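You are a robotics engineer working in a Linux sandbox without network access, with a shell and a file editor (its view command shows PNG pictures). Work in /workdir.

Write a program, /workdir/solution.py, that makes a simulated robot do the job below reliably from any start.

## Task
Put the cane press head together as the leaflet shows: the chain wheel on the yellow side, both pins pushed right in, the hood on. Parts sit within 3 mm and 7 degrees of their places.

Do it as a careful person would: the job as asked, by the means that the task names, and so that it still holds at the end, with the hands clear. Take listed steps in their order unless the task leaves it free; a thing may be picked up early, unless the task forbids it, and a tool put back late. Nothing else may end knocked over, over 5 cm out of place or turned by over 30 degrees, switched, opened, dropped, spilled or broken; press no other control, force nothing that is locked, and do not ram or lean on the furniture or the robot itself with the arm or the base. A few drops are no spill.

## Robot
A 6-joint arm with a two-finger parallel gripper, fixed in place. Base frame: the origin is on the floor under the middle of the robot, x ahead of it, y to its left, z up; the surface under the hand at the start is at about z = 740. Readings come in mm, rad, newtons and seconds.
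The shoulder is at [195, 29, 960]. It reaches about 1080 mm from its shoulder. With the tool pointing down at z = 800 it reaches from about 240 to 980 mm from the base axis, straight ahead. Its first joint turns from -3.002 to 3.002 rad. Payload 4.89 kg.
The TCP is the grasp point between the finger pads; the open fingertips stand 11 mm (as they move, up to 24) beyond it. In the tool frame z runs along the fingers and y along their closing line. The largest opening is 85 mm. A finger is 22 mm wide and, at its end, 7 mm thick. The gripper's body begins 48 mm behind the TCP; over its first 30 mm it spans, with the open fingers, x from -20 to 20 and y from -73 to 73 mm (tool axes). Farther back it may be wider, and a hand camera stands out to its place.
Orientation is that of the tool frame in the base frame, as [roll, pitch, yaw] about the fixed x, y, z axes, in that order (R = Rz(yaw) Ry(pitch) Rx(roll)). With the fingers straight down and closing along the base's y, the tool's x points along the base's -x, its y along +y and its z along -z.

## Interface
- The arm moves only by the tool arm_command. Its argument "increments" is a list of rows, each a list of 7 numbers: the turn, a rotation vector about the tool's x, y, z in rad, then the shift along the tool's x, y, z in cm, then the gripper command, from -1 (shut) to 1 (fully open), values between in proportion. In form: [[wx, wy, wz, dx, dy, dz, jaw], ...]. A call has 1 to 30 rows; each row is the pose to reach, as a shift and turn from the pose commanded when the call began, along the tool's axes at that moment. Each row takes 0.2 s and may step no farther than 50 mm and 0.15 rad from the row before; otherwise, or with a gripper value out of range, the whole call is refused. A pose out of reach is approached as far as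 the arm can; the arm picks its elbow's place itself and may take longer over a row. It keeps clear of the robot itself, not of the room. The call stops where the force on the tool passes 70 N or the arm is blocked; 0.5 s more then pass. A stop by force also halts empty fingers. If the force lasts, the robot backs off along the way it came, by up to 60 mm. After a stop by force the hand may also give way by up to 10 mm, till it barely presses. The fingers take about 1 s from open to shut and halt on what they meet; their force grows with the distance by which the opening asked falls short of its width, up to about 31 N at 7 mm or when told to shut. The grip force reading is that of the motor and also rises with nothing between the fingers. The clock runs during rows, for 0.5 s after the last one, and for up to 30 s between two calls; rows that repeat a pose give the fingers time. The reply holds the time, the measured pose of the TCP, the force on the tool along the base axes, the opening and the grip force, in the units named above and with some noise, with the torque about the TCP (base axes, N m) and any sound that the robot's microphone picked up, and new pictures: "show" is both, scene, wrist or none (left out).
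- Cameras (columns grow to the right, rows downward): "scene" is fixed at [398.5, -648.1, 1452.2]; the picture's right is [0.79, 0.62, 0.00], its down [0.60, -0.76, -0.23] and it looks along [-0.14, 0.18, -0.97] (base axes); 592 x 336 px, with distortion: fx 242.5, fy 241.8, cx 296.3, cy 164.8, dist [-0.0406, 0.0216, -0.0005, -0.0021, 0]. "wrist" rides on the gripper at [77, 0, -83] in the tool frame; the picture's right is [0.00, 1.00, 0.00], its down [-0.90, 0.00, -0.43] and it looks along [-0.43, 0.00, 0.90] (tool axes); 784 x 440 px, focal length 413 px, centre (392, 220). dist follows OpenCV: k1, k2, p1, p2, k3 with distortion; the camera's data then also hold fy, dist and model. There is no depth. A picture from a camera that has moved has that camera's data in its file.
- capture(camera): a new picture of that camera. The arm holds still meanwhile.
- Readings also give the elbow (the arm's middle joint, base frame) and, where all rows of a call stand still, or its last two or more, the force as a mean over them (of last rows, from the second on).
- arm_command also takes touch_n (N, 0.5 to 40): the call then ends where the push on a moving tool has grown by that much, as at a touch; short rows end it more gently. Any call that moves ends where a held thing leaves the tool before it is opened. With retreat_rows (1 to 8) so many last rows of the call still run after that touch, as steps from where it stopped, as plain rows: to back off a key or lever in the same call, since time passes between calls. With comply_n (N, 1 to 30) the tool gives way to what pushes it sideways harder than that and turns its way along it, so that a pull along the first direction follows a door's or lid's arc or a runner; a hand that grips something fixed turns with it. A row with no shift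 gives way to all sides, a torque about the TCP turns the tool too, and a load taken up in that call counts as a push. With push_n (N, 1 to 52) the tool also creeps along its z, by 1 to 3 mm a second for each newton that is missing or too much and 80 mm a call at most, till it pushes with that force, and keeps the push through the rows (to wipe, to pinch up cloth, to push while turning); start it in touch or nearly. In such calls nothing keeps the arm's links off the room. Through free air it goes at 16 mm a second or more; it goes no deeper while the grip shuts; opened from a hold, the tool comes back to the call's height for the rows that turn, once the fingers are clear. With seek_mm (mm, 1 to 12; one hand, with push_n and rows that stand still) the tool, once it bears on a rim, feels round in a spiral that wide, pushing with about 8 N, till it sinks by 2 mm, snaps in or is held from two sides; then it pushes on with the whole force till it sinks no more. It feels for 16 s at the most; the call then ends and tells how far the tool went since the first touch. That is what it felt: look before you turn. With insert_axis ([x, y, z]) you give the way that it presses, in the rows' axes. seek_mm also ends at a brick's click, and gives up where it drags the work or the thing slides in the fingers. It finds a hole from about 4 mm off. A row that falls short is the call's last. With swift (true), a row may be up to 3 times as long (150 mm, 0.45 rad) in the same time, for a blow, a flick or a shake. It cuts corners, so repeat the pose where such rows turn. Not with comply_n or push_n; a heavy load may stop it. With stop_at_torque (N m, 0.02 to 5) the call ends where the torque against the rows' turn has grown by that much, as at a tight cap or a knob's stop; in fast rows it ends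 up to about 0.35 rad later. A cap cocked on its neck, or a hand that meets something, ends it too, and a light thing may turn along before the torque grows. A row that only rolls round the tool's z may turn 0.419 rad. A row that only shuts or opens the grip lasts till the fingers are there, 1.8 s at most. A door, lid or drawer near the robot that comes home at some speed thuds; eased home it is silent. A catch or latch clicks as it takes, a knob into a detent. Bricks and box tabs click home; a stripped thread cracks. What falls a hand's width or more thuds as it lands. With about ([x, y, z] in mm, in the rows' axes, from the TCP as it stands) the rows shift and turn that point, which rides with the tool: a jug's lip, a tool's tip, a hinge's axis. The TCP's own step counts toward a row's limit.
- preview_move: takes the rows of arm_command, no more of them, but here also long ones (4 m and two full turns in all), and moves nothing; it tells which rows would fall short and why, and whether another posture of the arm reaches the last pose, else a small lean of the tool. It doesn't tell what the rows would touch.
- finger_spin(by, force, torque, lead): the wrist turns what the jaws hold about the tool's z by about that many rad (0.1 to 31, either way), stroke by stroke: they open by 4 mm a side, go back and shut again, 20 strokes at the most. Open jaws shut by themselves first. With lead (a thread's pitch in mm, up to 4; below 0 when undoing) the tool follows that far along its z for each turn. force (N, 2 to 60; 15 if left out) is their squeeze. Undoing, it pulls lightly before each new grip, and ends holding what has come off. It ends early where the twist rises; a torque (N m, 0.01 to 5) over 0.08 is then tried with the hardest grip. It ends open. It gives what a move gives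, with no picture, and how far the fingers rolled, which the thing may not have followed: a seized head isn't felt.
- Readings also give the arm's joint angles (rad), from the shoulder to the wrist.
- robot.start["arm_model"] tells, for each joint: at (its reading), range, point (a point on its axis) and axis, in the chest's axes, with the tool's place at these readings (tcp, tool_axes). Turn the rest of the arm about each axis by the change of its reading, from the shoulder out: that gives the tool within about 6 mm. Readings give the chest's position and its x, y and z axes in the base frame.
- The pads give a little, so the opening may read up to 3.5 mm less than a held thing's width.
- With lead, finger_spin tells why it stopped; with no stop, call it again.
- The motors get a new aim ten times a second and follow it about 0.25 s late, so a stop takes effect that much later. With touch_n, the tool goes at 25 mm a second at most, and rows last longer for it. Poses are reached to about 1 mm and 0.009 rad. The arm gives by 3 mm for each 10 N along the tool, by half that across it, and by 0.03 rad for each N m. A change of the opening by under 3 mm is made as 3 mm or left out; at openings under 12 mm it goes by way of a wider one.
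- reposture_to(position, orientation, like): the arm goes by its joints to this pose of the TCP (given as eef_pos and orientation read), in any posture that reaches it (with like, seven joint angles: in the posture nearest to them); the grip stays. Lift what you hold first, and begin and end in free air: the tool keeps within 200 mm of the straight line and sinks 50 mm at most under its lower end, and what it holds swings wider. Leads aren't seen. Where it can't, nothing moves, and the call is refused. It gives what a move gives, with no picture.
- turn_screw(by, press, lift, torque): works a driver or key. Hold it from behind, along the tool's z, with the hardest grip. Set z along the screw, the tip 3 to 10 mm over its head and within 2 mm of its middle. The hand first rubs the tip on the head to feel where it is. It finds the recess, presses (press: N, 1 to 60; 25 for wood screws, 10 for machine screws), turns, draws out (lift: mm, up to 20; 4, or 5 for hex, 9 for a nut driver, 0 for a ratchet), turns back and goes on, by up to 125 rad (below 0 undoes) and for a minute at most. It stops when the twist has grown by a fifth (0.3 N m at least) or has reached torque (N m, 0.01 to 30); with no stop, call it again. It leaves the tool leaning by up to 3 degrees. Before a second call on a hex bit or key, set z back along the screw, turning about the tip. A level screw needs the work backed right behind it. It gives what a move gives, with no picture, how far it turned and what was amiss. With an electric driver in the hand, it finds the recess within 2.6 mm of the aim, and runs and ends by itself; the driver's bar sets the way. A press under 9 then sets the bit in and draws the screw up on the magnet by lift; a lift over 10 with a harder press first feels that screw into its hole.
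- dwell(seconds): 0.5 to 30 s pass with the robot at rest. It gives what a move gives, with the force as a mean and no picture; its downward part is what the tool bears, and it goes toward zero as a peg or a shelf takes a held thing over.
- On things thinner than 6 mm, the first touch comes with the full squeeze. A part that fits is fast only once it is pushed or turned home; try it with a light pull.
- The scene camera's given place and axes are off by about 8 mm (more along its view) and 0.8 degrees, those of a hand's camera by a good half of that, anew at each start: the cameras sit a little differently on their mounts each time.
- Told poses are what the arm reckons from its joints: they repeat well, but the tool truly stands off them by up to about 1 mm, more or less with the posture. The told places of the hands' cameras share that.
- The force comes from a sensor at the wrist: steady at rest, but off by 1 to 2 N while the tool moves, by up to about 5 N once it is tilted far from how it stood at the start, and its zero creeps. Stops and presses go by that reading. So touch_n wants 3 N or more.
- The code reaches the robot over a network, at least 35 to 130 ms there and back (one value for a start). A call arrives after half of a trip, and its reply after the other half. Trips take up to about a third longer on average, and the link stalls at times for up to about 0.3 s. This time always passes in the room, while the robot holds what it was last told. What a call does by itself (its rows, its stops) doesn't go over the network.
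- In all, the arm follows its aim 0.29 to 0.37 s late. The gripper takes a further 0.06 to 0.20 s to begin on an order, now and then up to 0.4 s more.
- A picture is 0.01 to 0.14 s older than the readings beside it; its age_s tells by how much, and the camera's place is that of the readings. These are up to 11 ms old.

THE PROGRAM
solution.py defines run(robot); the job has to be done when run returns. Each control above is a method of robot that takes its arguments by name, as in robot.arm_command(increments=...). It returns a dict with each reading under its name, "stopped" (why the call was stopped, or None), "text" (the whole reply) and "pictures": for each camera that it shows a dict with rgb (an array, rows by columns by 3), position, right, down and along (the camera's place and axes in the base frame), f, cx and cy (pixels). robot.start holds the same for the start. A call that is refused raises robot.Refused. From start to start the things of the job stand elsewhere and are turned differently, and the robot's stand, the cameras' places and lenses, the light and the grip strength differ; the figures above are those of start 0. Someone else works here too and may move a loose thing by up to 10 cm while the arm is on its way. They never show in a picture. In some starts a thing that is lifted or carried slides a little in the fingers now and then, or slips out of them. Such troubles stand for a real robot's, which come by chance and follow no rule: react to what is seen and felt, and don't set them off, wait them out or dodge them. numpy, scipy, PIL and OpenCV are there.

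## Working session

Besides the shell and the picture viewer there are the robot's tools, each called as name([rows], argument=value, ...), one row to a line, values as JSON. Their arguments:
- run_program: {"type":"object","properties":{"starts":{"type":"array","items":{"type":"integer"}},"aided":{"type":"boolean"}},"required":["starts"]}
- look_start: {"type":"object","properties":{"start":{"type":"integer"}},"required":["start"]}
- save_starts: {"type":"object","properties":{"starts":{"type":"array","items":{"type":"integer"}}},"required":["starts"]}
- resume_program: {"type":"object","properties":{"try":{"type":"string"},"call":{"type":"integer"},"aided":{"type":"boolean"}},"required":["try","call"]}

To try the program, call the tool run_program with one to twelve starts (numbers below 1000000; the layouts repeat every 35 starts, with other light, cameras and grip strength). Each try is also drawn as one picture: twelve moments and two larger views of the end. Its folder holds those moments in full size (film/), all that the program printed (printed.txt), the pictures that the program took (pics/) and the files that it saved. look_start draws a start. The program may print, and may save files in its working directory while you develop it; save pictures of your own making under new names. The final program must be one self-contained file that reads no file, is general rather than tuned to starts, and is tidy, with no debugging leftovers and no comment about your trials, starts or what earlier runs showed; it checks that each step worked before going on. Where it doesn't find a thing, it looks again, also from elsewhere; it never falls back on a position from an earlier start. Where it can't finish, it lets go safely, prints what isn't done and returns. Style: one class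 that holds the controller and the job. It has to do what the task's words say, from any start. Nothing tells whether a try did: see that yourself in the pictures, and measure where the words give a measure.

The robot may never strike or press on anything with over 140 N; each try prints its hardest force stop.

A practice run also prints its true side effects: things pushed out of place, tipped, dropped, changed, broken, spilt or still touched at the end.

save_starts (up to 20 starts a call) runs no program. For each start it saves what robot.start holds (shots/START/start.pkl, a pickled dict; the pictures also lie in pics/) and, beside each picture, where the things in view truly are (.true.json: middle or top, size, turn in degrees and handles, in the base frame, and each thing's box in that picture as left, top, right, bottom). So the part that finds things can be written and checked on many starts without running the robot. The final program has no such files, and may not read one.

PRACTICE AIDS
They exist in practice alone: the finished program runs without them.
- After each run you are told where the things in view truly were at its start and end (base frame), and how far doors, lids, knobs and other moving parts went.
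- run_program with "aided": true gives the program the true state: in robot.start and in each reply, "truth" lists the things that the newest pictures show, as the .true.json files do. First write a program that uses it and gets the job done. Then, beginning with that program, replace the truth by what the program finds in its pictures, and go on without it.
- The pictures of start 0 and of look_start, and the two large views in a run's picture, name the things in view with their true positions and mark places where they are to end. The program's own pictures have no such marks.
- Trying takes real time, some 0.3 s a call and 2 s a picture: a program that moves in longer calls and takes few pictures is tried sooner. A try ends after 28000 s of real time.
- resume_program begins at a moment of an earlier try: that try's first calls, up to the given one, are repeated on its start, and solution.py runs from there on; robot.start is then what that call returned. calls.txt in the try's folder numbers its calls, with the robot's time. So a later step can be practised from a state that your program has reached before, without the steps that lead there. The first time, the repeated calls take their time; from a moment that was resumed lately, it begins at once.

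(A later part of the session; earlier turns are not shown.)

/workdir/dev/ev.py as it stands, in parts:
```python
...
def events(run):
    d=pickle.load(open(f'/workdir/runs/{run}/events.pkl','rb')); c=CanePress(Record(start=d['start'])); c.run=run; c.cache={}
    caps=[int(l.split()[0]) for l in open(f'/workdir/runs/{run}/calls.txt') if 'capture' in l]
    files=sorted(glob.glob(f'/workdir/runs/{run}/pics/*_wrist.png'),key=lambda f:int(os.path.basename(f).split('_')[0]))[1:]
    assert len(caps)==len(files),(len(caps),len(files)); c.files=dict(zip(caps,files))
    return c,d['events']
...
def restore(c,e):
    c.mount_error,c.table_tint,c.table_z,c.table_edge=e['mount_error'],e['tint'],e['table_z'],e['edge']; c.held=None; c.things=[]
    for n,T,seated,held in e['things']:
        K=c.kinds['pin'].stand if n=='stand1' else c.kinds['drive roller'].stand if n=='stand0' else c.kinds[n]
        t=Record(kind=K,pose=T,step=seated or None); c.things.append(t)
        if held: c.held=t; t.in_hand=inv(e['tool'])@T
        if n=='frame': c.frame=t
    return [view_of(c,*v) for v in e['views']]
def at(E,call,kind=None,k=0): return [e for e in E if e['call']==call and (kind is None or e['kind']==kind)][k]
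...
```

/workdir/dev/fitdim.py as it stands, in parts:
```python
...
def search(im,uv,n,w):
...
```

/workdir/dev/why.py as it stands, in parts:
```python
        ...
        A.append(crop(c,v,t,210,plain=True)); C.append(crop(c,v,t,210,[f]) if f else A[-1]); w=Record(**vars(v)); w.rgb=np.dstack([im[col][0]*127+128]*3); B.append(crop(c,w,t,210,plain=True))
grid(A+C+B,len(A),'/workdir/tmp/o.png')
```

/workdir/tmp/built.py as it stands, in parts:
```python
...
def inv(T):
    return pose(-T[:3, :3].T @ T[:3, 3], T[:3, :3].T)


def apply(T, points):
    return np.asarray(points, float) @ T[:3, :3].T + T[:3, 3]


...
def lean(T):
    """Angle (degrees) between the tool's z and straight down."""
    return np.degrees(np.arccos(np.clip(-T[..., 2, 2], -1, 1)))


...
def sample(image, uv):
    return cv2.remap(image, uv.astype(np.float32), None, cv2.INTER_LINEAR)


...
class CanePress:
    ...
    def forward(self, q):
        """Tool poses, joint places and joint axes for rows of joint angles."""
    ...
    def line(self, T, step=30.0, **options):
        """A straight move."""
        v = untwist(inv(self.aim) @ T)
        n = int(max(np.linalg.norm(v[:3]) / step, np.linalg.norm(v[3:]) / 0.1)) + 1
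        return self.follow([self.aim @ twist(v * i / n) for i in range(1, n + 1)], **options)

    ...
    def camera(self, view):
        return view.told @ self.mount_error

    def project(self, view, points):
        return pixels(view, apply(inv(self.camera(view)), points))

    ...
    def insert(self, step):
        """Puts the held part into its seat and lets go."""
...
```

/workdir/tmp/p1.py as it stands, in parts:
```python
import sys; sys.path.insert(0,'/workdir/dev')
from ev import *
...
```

run_program(starts=[105,106,107,108,109,110,111,112,113,114,115,116], aided=true)

```text
start 105: the program ran to its end; ended at 675 s after 274 calls; force stops 0; side effects: none; picture: runs/019_start105/film.png
truly, at the start (base frame, mm): cane press frame middle [388.0, -555.0, 823.0], turned -130.0 degrees; bronze bearing middle [217.0, -450.0, 751.0], turned -66.0 degrees; bronze bearing middle [499.0, -437.0, 761.0], turned -90.0 degrees; nylon bearing middle [583.0, -412.0, 771.0], turned 103.0 degrees; nylon bearing middle [305.0, -316.0, 761.0], turned -17.0 degrees; cap bearing middle [723.0, -261.0, 758.0], turned -162.0 degrees; cap bearing middle [643.0, -295.0, 768.0], turned 96.0 degrees; juice pan middle [511.0, -174.0, 760.0], turned -88.0 degrees; locking pin middle [460.0, -297.0, 769.0], turned -135.0 degrees; locking pin middle [418.0, -339.0, 769.0], turned -135.0 degrees; drive roller middle [142.0, -727.0, 778.0], turned -42.0 degrees; plain roller middle [208.0, -785.0, 778.0], turned -43.0 degrees; roller hood middle [114.0, -582.0, 769.0], turned 31.0 degrees; cane roller board middle [135.0, -718.0, 759.0], turned -133.0 degrees
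truly, at the end (base frame, mm): cane press frame middle [388.0, -555.0, 823.0], turned -130.0 degrees; bronze bearing middle [426.0, -509.0, 789.0], turned -130.0 degrees; bronze bearing middle [350.0, -601.0, 789.0], turned -130.0 degrees; nylon bearing middle [426.0, -509.0, 821.0], turned 50.0 degrees; nylon bearing middle [349.0, -601.0, 821.0], turned -130.0 degrees; cap bearing middle [350.0, -600.0, 860.0], turned -130.0 degrees; cap bearing middle [426.0, -509.0, 860.0], turned 50.0 degrees; juice pan middle [388.0, -556.0, 763.0], turned 49.0 degrees; locking pin middle [423.0, -505.0, 882.0], turned -130.0 degrees; locking pin middle [346.0, -597.0, 882.0], turned -130.0 degrees; drive roller middle [386.0, -557.0, 799.0], turned -40.0 degrees; plain roller middle [388.0, -555.0, 841.0], turned 140.0 degrees; roller hood middle [388.0, -554.0, 917.0], turned 50.0 degrees; cane press head leaflet middle [537.0, -755.0, 873.0], turned -132.0 degrees; cane roller board middle [135.0, -717.0, 759.0], turned -133.0 degrees; cane bearing board middle [532.0, -317.0, 755.0], turned -135.0 degrees
The press head is assembled.
cpu 113 calls 274

start 106: the program ran to its end; ended at 680 s after 289 calls; force stops 0; side effects: none; picture: runs/019_start106/film.png
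truly, at the start (base frame, mm): cane press frame middle [770.0, -213.0, 823.0], turned -93.0 degrees; bronze bearing middle [690.0, 67.0, 761.0], turned 92.0 degrees; bronze bearing middle [594.0, -60.0, 761.0], turned -83.0 degrees; nylon bearing middle [876.0, -74.0, 761.0], turned 36.0 degrees; nylon bearing middle [949.0, 158.0, 761.0], turned -57.0 degrees; cap bearing middle [710.0, 162.0, 768.0], turned -97.0 degrees; cap bearing middle [840.0, 182.0, 768.0], turned -153.0 degrees; juice pan middle [601.0, 132.0, 760.0], turned -159.0 degrees; locking pin middle [670.0, 24.0, 769.0], turned -84.0 degrees; locking pin middle [676.0, -36.0, 769.0], turned -84.0 degrees; drive roller middle [761.0, -493.0, 778.0], turned 0.0 degrees; plain roller middle [849.0, -490.0, 778.0], turned 0.0 degrees; roller hood middle [619.0, -378.0, 766.0], turned 73.0 degrees; cane bearing board middle [732.0, 64.0, 755.0], turned -84.0 degrees
truly, at the end (base frame, mm): cane press frame middle [770.0, -213.0, 823.0], turned -93.0 degrees; bronze bearing middle [768.0, -272.0, 789.0], turned 87.0 degrees; bronze bearing middle [774.0, -153.0, 789.0], turned -93.0 degrees; nylon bearing middle [774.0, -152.0, 821.0], turned 87.0 degrees; nylon bearing middle [767.0, -273.0, 821.0], turned -93.0 degrees; cap bearing middle [773.0, -152.0, 860.0], turned -93.0 degrees; cap bearing middle [767.0, -273.0, 860.0], turned -93.0 degrees; juice pan middle [771.0, -213.0, 763.0], turned -93.0 degrees; locking pin middle [762.0, -273.0, 882.0], turned -93.0 degrees; locking pin middle [768.0, -152.0, 882.0], turned -93.0 degrees; drive roller middle [771.0, -215.0, 799.0], turned -3.0 degrees; plain roller middle [770.0, -212.0, 841.0], turned -3.0 degrees; roller hood middle [770.0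, -213.0, 917.0], turned 87.0 degrees; cane press head leaflet middle [1042.0, -199.0, 873.0], turned -95.0 degrees; cane roller board middle [749.0, -490.0, 759.0], turned -90.0 degrees; cane bearing board middle [732.0, 64.0, 755.0], turned -84.0 degrees
The press head is assembled.
cpu 123 calls 289

start 107: the program ran to its end; ended at 618 s after 275 calls; force stops 0; side effects: none; picture: runs/019_start107/film.png
truly, at the start (base frame, mm): cane press frame middle [714.0, -135.0, 823.0], turned -85.0 degrees; bronze bearing middle [891.0, 254.0, 751.0], turned 114.0 degrees; bronze bearing middle [773.0, 336.0, 757.0], turned -144.0 degrees; nylon bearing middle [820.0, 244.0, 771.0], turned 0.0 degrees; nylon bearing middle [777.0, 167.0, 771.0], turned 155.0 degrees; cap bearing middle [748.0, 82.0, 768.0], turned -19.0 degrees; cap bearing middle [625.0, 241.0, 768.0], turned 102.0 degrees; juice pan middle [552.0, 254.0, 760.0], turned 107.0 degrees; locking pin middle [613.0, 148.0, 769.0], turned -86.0 degrees; locking pin middle [617.0, 88.0, 769.0], turned -86.0 degrees; drive roller middle [708.0, -399.0, 778.0], turned -1.0 degrees; plain roller middle [796.0, -398.0, 778.0], turned -1.0 degrees; roller hood middle [580.0, -461.0, 769.0], turned 110.0 degrees; cane bearing board middle [676.0, 187.0, 755.0], turned -86.0 degrees
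truly, at the end (base frame, mm): cane press frame middle [714.0, -135.0, 823.0], turned -85.0 degrees; bronze bearing middle [709.0, -75.0, 789.0], turned 95.0 degrees; bronze bearing middle [720.0, -195.0, 789.0], turned -85.0 degrees; nylon bearing middle [720.0, -195.0, 821.0], turned 95.0 degrees; nylon bearing middle [709.0, -75.0, 821.0], turned 95.0 degrees; cap bearing middle [709.0, -74.0, 860.0], turned -85.0 degrees; cap bearing middle [720.0, -194.0, 860.0], turned 95.0 degrees; juice pan middle [714.0, -134.0, 763.0], turned 95.0 degrees; locking pin middle [704.0, -75.0, 882.0], turned -85.0 degrees; locking pin middle [714.0, -195.0, 882.0], turned -85.0 degrees; drive roller middle [715.0, -137.0, 799.0], turned 5.0 degrees; plain roller middle [715.0, -135.0, 841.0], turned -175.0 degrees; roller hood middle [714.0, -135.0, 917.0], turned 95.0 degrees; cane roller board middle [695.0, -396.0, 759.0], turned -91.0 degrees; cane press head leaflet middle [986.0, -152.0, 873.0], turned -89.0 degrees
The press head is assembled.
cpu 133 calls 275

start 108: the program did not end by itself; ended at 42 s after 26 calls; force stops 0; side effects: none; picture: runs/019_start108/film.png
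truly, at the start (base frame, mm): cane press frame middle [830.0, -370.0, 823.0], turned -90.0 degrees; bronze bearing middle [927.0, -329.0, 751.0], turned 13.0 degrees; bronze bearing middle [706.0, -372.0, 751.0], turned -106.0 degrees; nylon bearing middle [886.0, -247.0, 758.0], turned -87.0 degrees; nylon bearing middle [711.0, -303.0, 761.0], turned 145.0 degrees; cap bearing middle [889.0, -25.0, 768.0], turned -98.0 degrees; cap bearing middle [752.0, -63.0, 768.0], turned -174.0 degrees; juice pan middle [755.0, 62.0, 755.0], turned 11.0 degrees; locking pin middle [732.0, -137.0, 769.0], turned -87.0 degrees; locking pin middle [735.0, -197.0, 769.0], turned -87.0 degrees; drive roller middle [804.0, -676.0, 778.0], turned -1.0 degrees; plain roller middle [892.0, -674.0, 778.0], turned -1.0 degrees; roller hood middle [673.0, -596.0, 769.0], turned -60.0 degrees; cane bearing board middle [795.0, -99.0, 755.0], turned -87.0 degrees
truly, at the end (base frame, mm): cane press frame middle [830.0, -370.0, 823.0], turned -90.0 degrees; bronze bearing middle [927.0, -329.0, 751.0], turned 13.0 degrees; bronze bearing middle [706.0, -372.0, 751.0], turned -106.0 degrees; nylon bearing middle [886.0, -247.0, 758.0], turned -87.0 degrees; nylon bearing middle [711.0, -303.0, 761.0], turned 145.0 degrees; cap bearing middle [889.0, -25.0, 768.0], turned -98.0 degrees; cap bearing middle [752.0, -63.0, 768.0], turned -174.0 degrees; juice pan middle [755.0, 62.0, 755.0], turned 11.0 degrees; locking pin middle [732.0, -137.0, 769.0], turned -87.0 degrees; locking pin middle [735.0, -197.0, 769.0], turned -87.0 degrees; drive roller middle [804.0, -676.0, 778.0], turned -1.0 degrees; plain roller middle [892.0, -674.0, 778.0], turned -1.0 degrees; roller hood middle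 [673.0, -596.0, 769.0], turned -60.0 degrees; cane bearing board middle [795.0, -99.0, 755.0], turned -87.0 degrees; cane press head leaflet middle [1114.0, -398.0, 873.0], turned -103.0 degrees

start 109: the program ran to its end; ended at 923 s after 401 calls; force stops 0; side effects: none; picture: runs/019_start109/film.png
truly, at the start (base frame, mm): cane press frame middle [743.0, 211.0, 823.0], turned -56.0 degrees; bronze bearing middle [438.0, 255.0, 758.0], turned 171.0 degrees; bronze bearing middle [527.0, 154.0, 751.0], turned 85.0 degrees; nylon bearing middle [584.0, 532.0, 771.0], turned -82.0 degrees; nylon bearing middle [453.0, 531.0, 753.0], turned -155.0 degrees; cap bearing middle [391.0, 496.0, 758.0], turned -154.0 degrees; cap bearing middle [384.0, 335.0, 768.0], turned 145.0 degrees; juice pan middle [472.0, 396.0, 760.0], turned -137.0 degrees; locking pin middle [509.0, 319.0, 769.0], turned -45.0 degrees; locking pin middle [551.0, 276.0, 769.0], turned -45.0 degrees; drive roller middle [930.0, 4.0, 778.0], turned 44.0 degrees; plain roller middle [992.0, 66.0, 778.0], turned 44.0 degrees; roller hood middle [796.0, -69.0, 769.0], turned 144.0 degrees; cane bearing board middle [530.0, 389.0, 755.0], turned -45.0 degrees
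truly, at the end (base frame, mm): cane press frame middle [743.0, 211.0, 823.0], turned -56.0 degrees; bronze bearing middle [777.0, 161.0, 789.0], turned 124.0 degrees; bronze bearing middle [710.0, 260.0, 789.0], turned 124.0 degrees; nylon bearing middle [777.0, 161.0, 821.0], turned -56.0 degrees; nylon bearing middle [710.0, 260.0, 821.0], turned 124.0 degrees; cap bearing middle [777.0, 162.0, 860.0], turned -56.0 degrees; cap bearing middle [709.0, 261.0, 860.0], turned 124.0 degrees; juice pan middle [744.0, 212.0, 763.0], turned 124.0 degrees; locking pin middle [705.0, 258.0, 882.0], turned -56.0 degrees; locking pin middle [773.0, 159.0, 882.0], turned -56.0 degrees; drive roller middle [744.0, 209.0, 799.0], turned 34.0 degrees; plain roller middle [743.0, 210.0, 841.0], turned 34.0 degrees; roller hood middle [742.0, 211.0, 917.0], turned 124.0 degrees; cane press head leaflet middle [931.0, 433.0, 873.0], turned -57.0 degrees; cane roller board middle [920.0, -2.0, 759.0], turned -46.0 degrees; cane bearing board middle [530.0, 389.0, 755.0], turned -45.0 degrees
Setback: the pan has been moved.
Setback: the bronze bearing slipped out of the fingers.
Setback: the hood has shifted in the fingers.
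The press head is assembled.
cpu 180 calls 401

start 110: the simulator could not run this start; take another

start 111: the simulator could not run this start; take another

start 112: the program ran to its end; ended at 976 s after 376 calls; force stops 0; side effects: none; picture: runs/019_start112/film.png
truly, at the start (base frame, mm): cane press frame middle [746.0, 378.0, 823.0], turned -38.0 degrees; bronze bearing middle [564.0, 245.0, 751.0], turned 75.0 degrees; bronze bearing middle [468.0, 630.0, 761.0], turned 69.0 degrees; nylon bearing middle [571.0, 550.0, 771.0], turned -137.0 degrees; nylon bearing middle [415.0, 589.0, 771.0], turned -125.0 degrees; cap bearing middle [348.0, 443.0, 758.0], turned -116.0 degrees; cap bearing middle [616.0, 356.0, 758.0], turned -115.0 degrees; juice pan middle [325.0, 514.0, 760.0], turned -146.0 degrees; locking pin middle [482.0, 450.0, 769.0], turned -48.0 degrees; locking pin middle [522.0, 406.0, 769.0], turned -48.0 degrees; drive roller middle [922.0, 155.0, 778.0], turned 45.0 degrees; plain roller middle [982.0, 219.0, 778.0], turned 45.0 degrees; roller hood middle [817.0, 37.0, 769.0], turned -60.0 degrees
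truly, at the end (base frame, mm): cane press frame middle [746.0, 378.0, 823.0], turned -38.0 degrees; bronze bearing middle [699.0, 415.0, 789.0], turned 142.0 degrees; bronze bearing middle [793.0, 342.0, 789.0], turned 142.0 degrees; nylon bearing middle [698.0, 416.0, 821.0], turned -37.0 degrees; nylon bearing middle [793.0, 342.0, 821.0], turned -38.0 degrees; cap bearing middle [698.0, 415.0, 860.0], turned -38.0 degrees; cap bearing middle [793.0, 340.0, 860.0], turned 142.0 degrees; juice pan middle [747.0, 378.0, 763.0], turned -38.0 degrees; locking pin middle [790.0, 337.0, 882.0], turned -38.0 degrees; locking pin middle [695.0, 411.0, 882.0], turned -38.0 degrees; drive roller middle [748.0, 377.0, 799.0], turned 52.0 degrees; plain roller middle [746.0, 378.0, 841.0], turned -128.0 degrees; roller hood middle [747.0, 379.0, 917.0], turned 142.0 degrees; cane press head leaflet middle [925.0, 508.0, 873.0], turned -45.0 degrees; cane roller board middle [912.0, 148.0, 759.0], turned -45.0 degrees; cane bearing board middle [507.0, 519.0, 755.0], turned -47.0 degrees
Setback: the cap bearing slipped out of the fingers.
Setback: the cap bearing slipped out of the fingers.
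The press head is assembled.
cpu 172 calls 376

start 113: the program ran to its end; ended at 651 s after 287 calls; force stops 0; side effects: none; picture: runs/019_start113/film.png
truly, at the start (base frame, mm): cane press frame middle [414.0, -508.0, 823.0], turned -125.0 degrees; bronze bearing middle [257.0, -426.0, 751.0], turned -128.0 degrees; bronze bearing middle [332.0, -356.0, 751.0], turned -167.0 degrees; nylon bearing middle [535.0, -579.0, 761.0], turned 150.0 degrees; nylon bearing middle [608.0, -481.0, 771.0], turned -92.0 degrees; cap bearing middle [448.0, -225.0, 758.0], turned -4.0 degrees; cap bearing middle [822.0, -320.0, 758.0], turned 156.0 degrees; juice pan middle [690.0, -332.0, 760.0], turned -155.0 degrees; locking pin middle [531.0, -296.0, 769.0], turned -135.0 degrees; locking pin middle [488.0, -339.0, 769.0], turned -135.0 degrees; drive roller middle [210.0, -725.0, 778.0], turned -45.0 degrees; plain roller middle [274.0, -786.0, 778.0], turned -45.0 degrees; roller hood middle [92.0, -672.0, 769.0], turned -170.0 degrees; cane bearing board middle [601.0, -318.0, 755.0], turned -135.0 degrees
truly, at the end (base frame, mm): cane press frame middle [414.0, -508.0, 823.0], turned -125.0 degrees; bronze bearing middle [379.0, -557.0, 789.0], turned -125.0 degrees; bronze bearing middle [449.0, -459.0, 789.0], turned -126.0 degrees; nylon bearing middle [380.0, -556.0, 821.0], turned 55.0 degrees; nylon bearing middle [449.0, -458.0, 821.0], turned -125.0 degrees; cap bearing middle [449.0, -458.0, 860.0], turned -126.0 degrees; cap bearing middle [379.0, -556.0, 860.0], turned 55.0 degrees; juice pan middle [414.0, -508.0, 763.0], turned -125.0 degrees; locking pin middle [444.0, -456.0, 882.0], turned -126.0 degrees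; locking pin middle [375.0, -554.0, 882.0], turned -126.0 degrees; drive roller middle [412.0, -510.0, 799.0], turned -35.0 degrees; plain roller middle [414.0, -508.0, 841.0], turned 145.0 degrees; roller hood middle [414.0, -507.0, 917.0], turned -126.0 degrees; cane press head leaflet middle [609.0, -734.0, 873.0], turned -141.0 degrees; cane roller board middle [203.0, -714.0, 759.0], turned -135.0 degrees; cane bearing board middle [602.0, -318.0, 755.0], turned -135.0 degrees
The press head is assembled.
cpu 117 calls 287

start 114: the program ran to its end; ended at 997 s after 417 calls; force stops 0; side effects: cake box leaflet was pushed out of place; picture: runs/019_start114/film.png
truly, at the start (base frame, mm): cane press frame middle [644.0, -389.0, 823.0], turned -135.0 degrees; bronze bearing middle [512.0, -283.0, 751.0], turned 149.0 degrees; bronze bearing middle [603.0, -294.0, 751.0], turned -85.0 degrees; nylon bearing middle [721.0, -461.0, 761.0], turned 163.0 degrees; nylon bearing middle [932.0, -283.0, 753.0], turned -82.0 degrees; cap bearing middle [658.0, -117.0, 768.0], turned -48.0 degrees; cap bearing middle [856.0, -311.0, 768.0], turned -171.0 degrees; juice pan middle [906.0, -37.0, 756.0], turned -35.0 degrees; locking pin middle [739.0, -135.0, 769.0], turned -130.0 degrees; locking pin middle [701.0, -182.0, 769.0], turned -130.0 degrees; drive roller middle [415.0, -594.0, 778.0], turned -45.0 degrees; plain roller middle [480.0, -654.0, 778.0], turned -45.0 degrees; roller hood middle [317.0, -493.0, 769.0], turned -115.0 degrees
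truly, at the end (base frame, mm): cane press frame middle [644.0, -389.0, 823.0], turned -135.0 degrees; bronze bearing middle [601.0, -431.0, 789.0], turned -135.0 degrees; nylon bearing middle [601.0, -432.0, 821.0], turned 45.0 degrees; nylon bearing middle [686.0, -347.0, 821.0], turned -135.0 degrees; cap bearing middle [685.0, -346.0, 860.0], turned -135.0 degrees; cap bearing middle [601.0, -432.0, 860.0], turned -135.0 degrees; juice pan middle [643.0, -389.0, 763.0], turned 45.0 degrees; locking pin middle [682.0, -343.0, 882.0], turned -135.0 degrees; locking pin middle [598.0, -427.0, 882.0], turned -135.0 degrees; drive roller middle [642.0, -390.0, 799.0], turned -45.0 degrees; plain roller middle [644.0, -389.0, 841.0], turned 135.0 degrees; roller hood middle [643.0, -388.0, 917.0], turned -135.0 degrees; cane press head leaflet middle [851.0, -588.0, 873.0], turned -136.0 degrees; cane roller board middle [409.0, -584.0, 759.0], turned -135.0 degrees
Setback: the arm was stopped on its way.
Setback: the hood has shifted in the fingers.
Setback: the hood slipped out of the fingers.
The press head is assembled.
cpu 158 calls 417

start 115: the simulator could not run this start; take another

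start 116: the simulator could not run this start; take another
```

```bash
cd /workdir; uptime; free -m; export OMP_NUM_THREADS=1 OPENBLAS_NUM_THREADS=1; ls runs/019_start108; cat runs/019_start108/printed.txt; tail -8 runs/019_start108/trace.txt | cut -c1-160; tail -2 runs/019_start108/calls.txt | cut -c1-200; echo; grep -B14 -A6 -m1 "RAISE the arm was" runs/019_start114/trace.txt | cut -c1-190; grep -v "force on the tool changed" runs/019_start114/stops.txt | grep -i "stop\|block\|sound" | head -5 | cut -c1-600; du -sh runs tmp
```

```text
 18:06:02 up 10:23,  0 users,  load average: 0.00, 0.06, 0.88
               total        used        free      shared  buff/cache   available
Mem:            3984         309        3734          13         129        3674
Swap:              0           0           0
calls.txt
film
film.png
pics
printed.txt
solution.py
stops.txt
trace.txt
26 42s   identify leaflet sup 0.58 len 3228 match 0 merit 0.47 err[2 2 -0] tilt0[29 287 0] up[0.00 -0.00 1.00]
26 42s   locate board 0.60 [-272 -35 -1] up[-0.00 0.00 1.00] | 0.43 [303 -37 -1] up[0.00 0.00 1.00]
26 42s   locate hood 0.60 [226 -156 28] up[0.00 0.00 1.00]
26 42s   locate drive roller 0.49 [303 -26 38] up[-0.01 0.21 0.98]
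26 42s   locate plain roller 0.56 [304 62 38] up[0.00 -0.21 0.98]
26 42s   locate pan 0.65 [-432 -75 16] up[0.03 0.16 0.99]
26 42s   locate pin 0.47 [-171 -129 29] up[-0.01 0.12 0.99] | 0.45 [-231 -132 29] up[-0.02 -0.08 1.00]
26 42s   locate nylon bearing 0.71 [-67 -119 20] up[-0.00 0.01 1.00] | 0.71 [-124 56 18] up[-0.98 -0.16 0.14]
25 41.8 s arm_command
26 41.9 s capture

119 319s    let go F [-0.2 0.4 0.9] at [500.4 -59.7 13.2]
120 320s     fingers 43 -> 43.7 F [0.3 0.6 0.7]
121 322s   inspect 
125 331s    identify nylon bearing sup 0.63 len 1707 match 0 merit 0.59 err[-0 -1 0] tilt90[500 -60 13] up[-1.00 0.01 0.00]
125 331s    shake 0.63 -> 0.63 [0.0 0.0 0.0 0.0 0.0 0.0]
125 331s   direct None
125 331s   rest cost 2.6 lean 29/60[500 -60 21] up[0.00 0.00 1.00]
125 331s   pick 
127 336s    fit nylon bearing sup 0.69 len 757 err[-0 -0 0] tilt90 moved [0.1 -0.5 -0.3 0.0 -0.0 -0.1]
129 341s    creep True left [-0.1 0.0 0.4] F [0.2 -0.2 -0.3]
130 343s    fingers 0 -> 34.0 F [-0.3 0.2 -0.3]
131 345s   put_down 
132       STOP stopped in row 24: the arm was blocked (forearm on something [3.8 -0.6 4.8] open 34.0
132       EXTRA {'hardest press of base, trunk or arm so far': '72 N', 'the forearm leant on something, up to 74 N': '', 'stops so far': 1}
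132 350s    RAISE the arm was stopped on its way
132 350s  back_off 
132 350s   put_down 
133       EXTRA {'stops so far': 1, 'hardest press of base, trunk or arm so far': '72 N'}
134       STOP stopped in row 14: the force on the tool changed by as much  [-0.6 -0.6 0.2] open 34.0
134       EXTRA {'stops so far': 1, 'hardest press of base, trunk or arm so far': '72 N'}
134 360s    creep False left [0.0 -0.5 5.2] F [0.8 -0.0 0.2]
stops so far: 1
stopped in row 24: the arm was blocked (forearm on something outside); the commanded pose is now the measured one
stops so far: 1
stops so far: 1
stops so far: 1
4.7G	runs
34M	tmp
```

View /workdir/runs/019_start114/film.png

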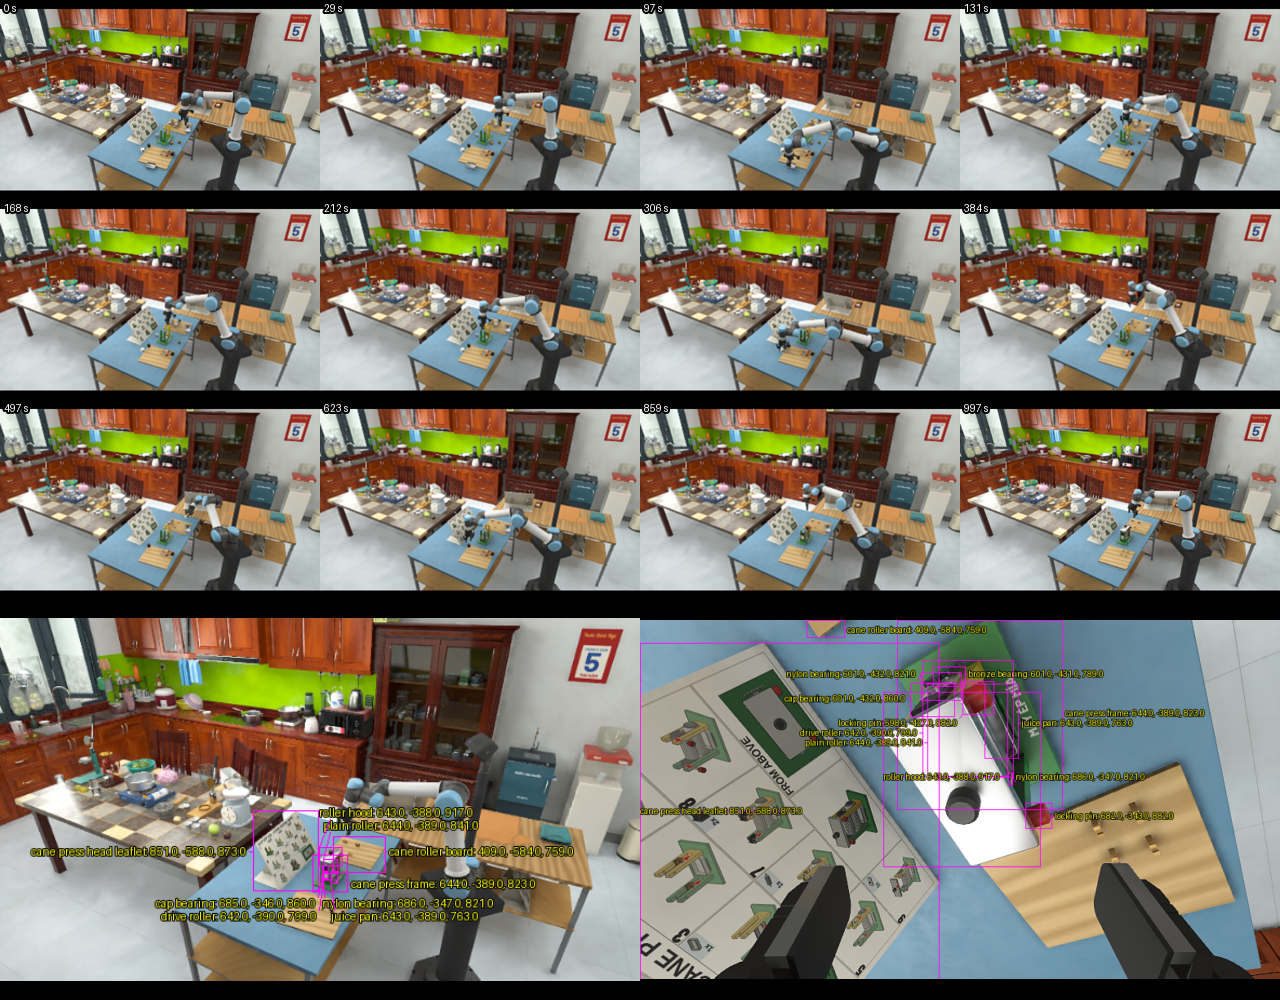

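```bash
cd /workdir; export OMP_NUM_THREADS=1 OPENBLAS_NUM_THREADS=1; grep -A22 "^132 " runs/019_start114/stops.txt | grep -i "joint angles\|eef_pos\|elbow\|orient"; cat > tmp/p2.py <<'E'
import sys,re; sys.path.insert(0,'/workdir/dev')
from ev import *
np.set_printoptions(precision=0,suppress=True,linewidth=200)
c,E=events('019_start114'); e=at(E,127); restore(c,e); F=inv(c.frame.pose)
txt=open('runs/019_start114/stops.txt').read(); txt=txt[txt.index('132 '):]
q=np.array(eval(re.search(r'joint angles: (\[.*\])',txt)[1])); q=np.delete(q,2)
T,P,A=c.forward(q[None]); print(apply(F,P[0]),apply(F,T[0,:3,3]),lean(T[0]))
print(apply(F,np.insert(c.table_edge,2,740,axis=1))[:,:2].T)
e=[x for x in E if x['kind']=='board'][0]; V=restore(c,e)
# top-down mosaic in frame axes
xs=np.arange(-1000,1100,2.); ys=np.arange(700,-900,-2.); G=apply(c.frame.pose,np.dstack([*np.meshgrid(xs,ys),np.zeros((len(ys),len(xs)))]))
out=np.zeros(G.shape,np.float32); best=np.full(G.shape[:2],1e9)
for v in V:
    L=apply(inv(c.camera(v)),G); uv=c.project(v,G); ok=(L[...,2]>50)&(uv>0).all(2)&(uv<[783,439]).all(2)&~((uv[...,1]>310)&(abs(uv[...,0]-392)>130)); d=np.linalg.norm(L,axis=2); ok&=d<best
    out[ok]=sample(v.rgb,uv)[ok]; best[ok]=d[ok]
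im=out[...,::-1].astype(np.uint8).copy(); px=lambda p:(int((p[0]+1000)/2),int((700-p[1])/2))
W=apply(F,P[0])
for a,b in zip(W,list(W[1:])+[apply(F,T[0,:3,3])]): cv2.line(im,px(a),px(b),(0,0,255),3)
cv2.polylines(im,[np.array([px(p) for p in apply(F,np.insert(c.table_edge,2,740,axis=1))])],True,(255,0,255),1)
s=cv2.resize(cv2.imread('runs/019_start114/pics/000_scene.png'),None,fx=1.3,fy=1.3); s=np.vstack([s,np.zeros((im.shape[0]-s.shape[0],s.shape[1],3),np.uint8)])
cv2.imwrite('tmp/o.png',np.hstack([im,s]))
E
python tmp/p2.py
```

```text
eef_pos: [230.4, -716.5, 838.4]
orientation: [3.107, -1.038, 0.555]
joint angles: [-1.749, 1.058, 0.0, 0.859, 1.091, 0.845, 0.527]
elbow: [1.2, -365.9, 1168.0]
eef_pos: [242.6, -688.3, 774.7]
orientation: [-3.129, 0.519, 2.105]
[[ 137. -687.  219.]
 [  59. -574.  219.]
 [ 438. -471.  428.]
 [ 741. -261.  295.]
 [ 669. -156.  295.]
 [ 642.  -95.  170.]] [524. -62.  98.] 59.53006583457317
[[-457. -587. -590. -597. -597. -597. -594. -580.  -43.  489.  585.  597.  597.  597.  538.  445.  437. -429. -443.]
 [ 561.  397.  366.    9.  -59. -144. -214. -228. -229. -230. -230. -219. -129.  211.  480.  573.  576.  577.  575.]]
```

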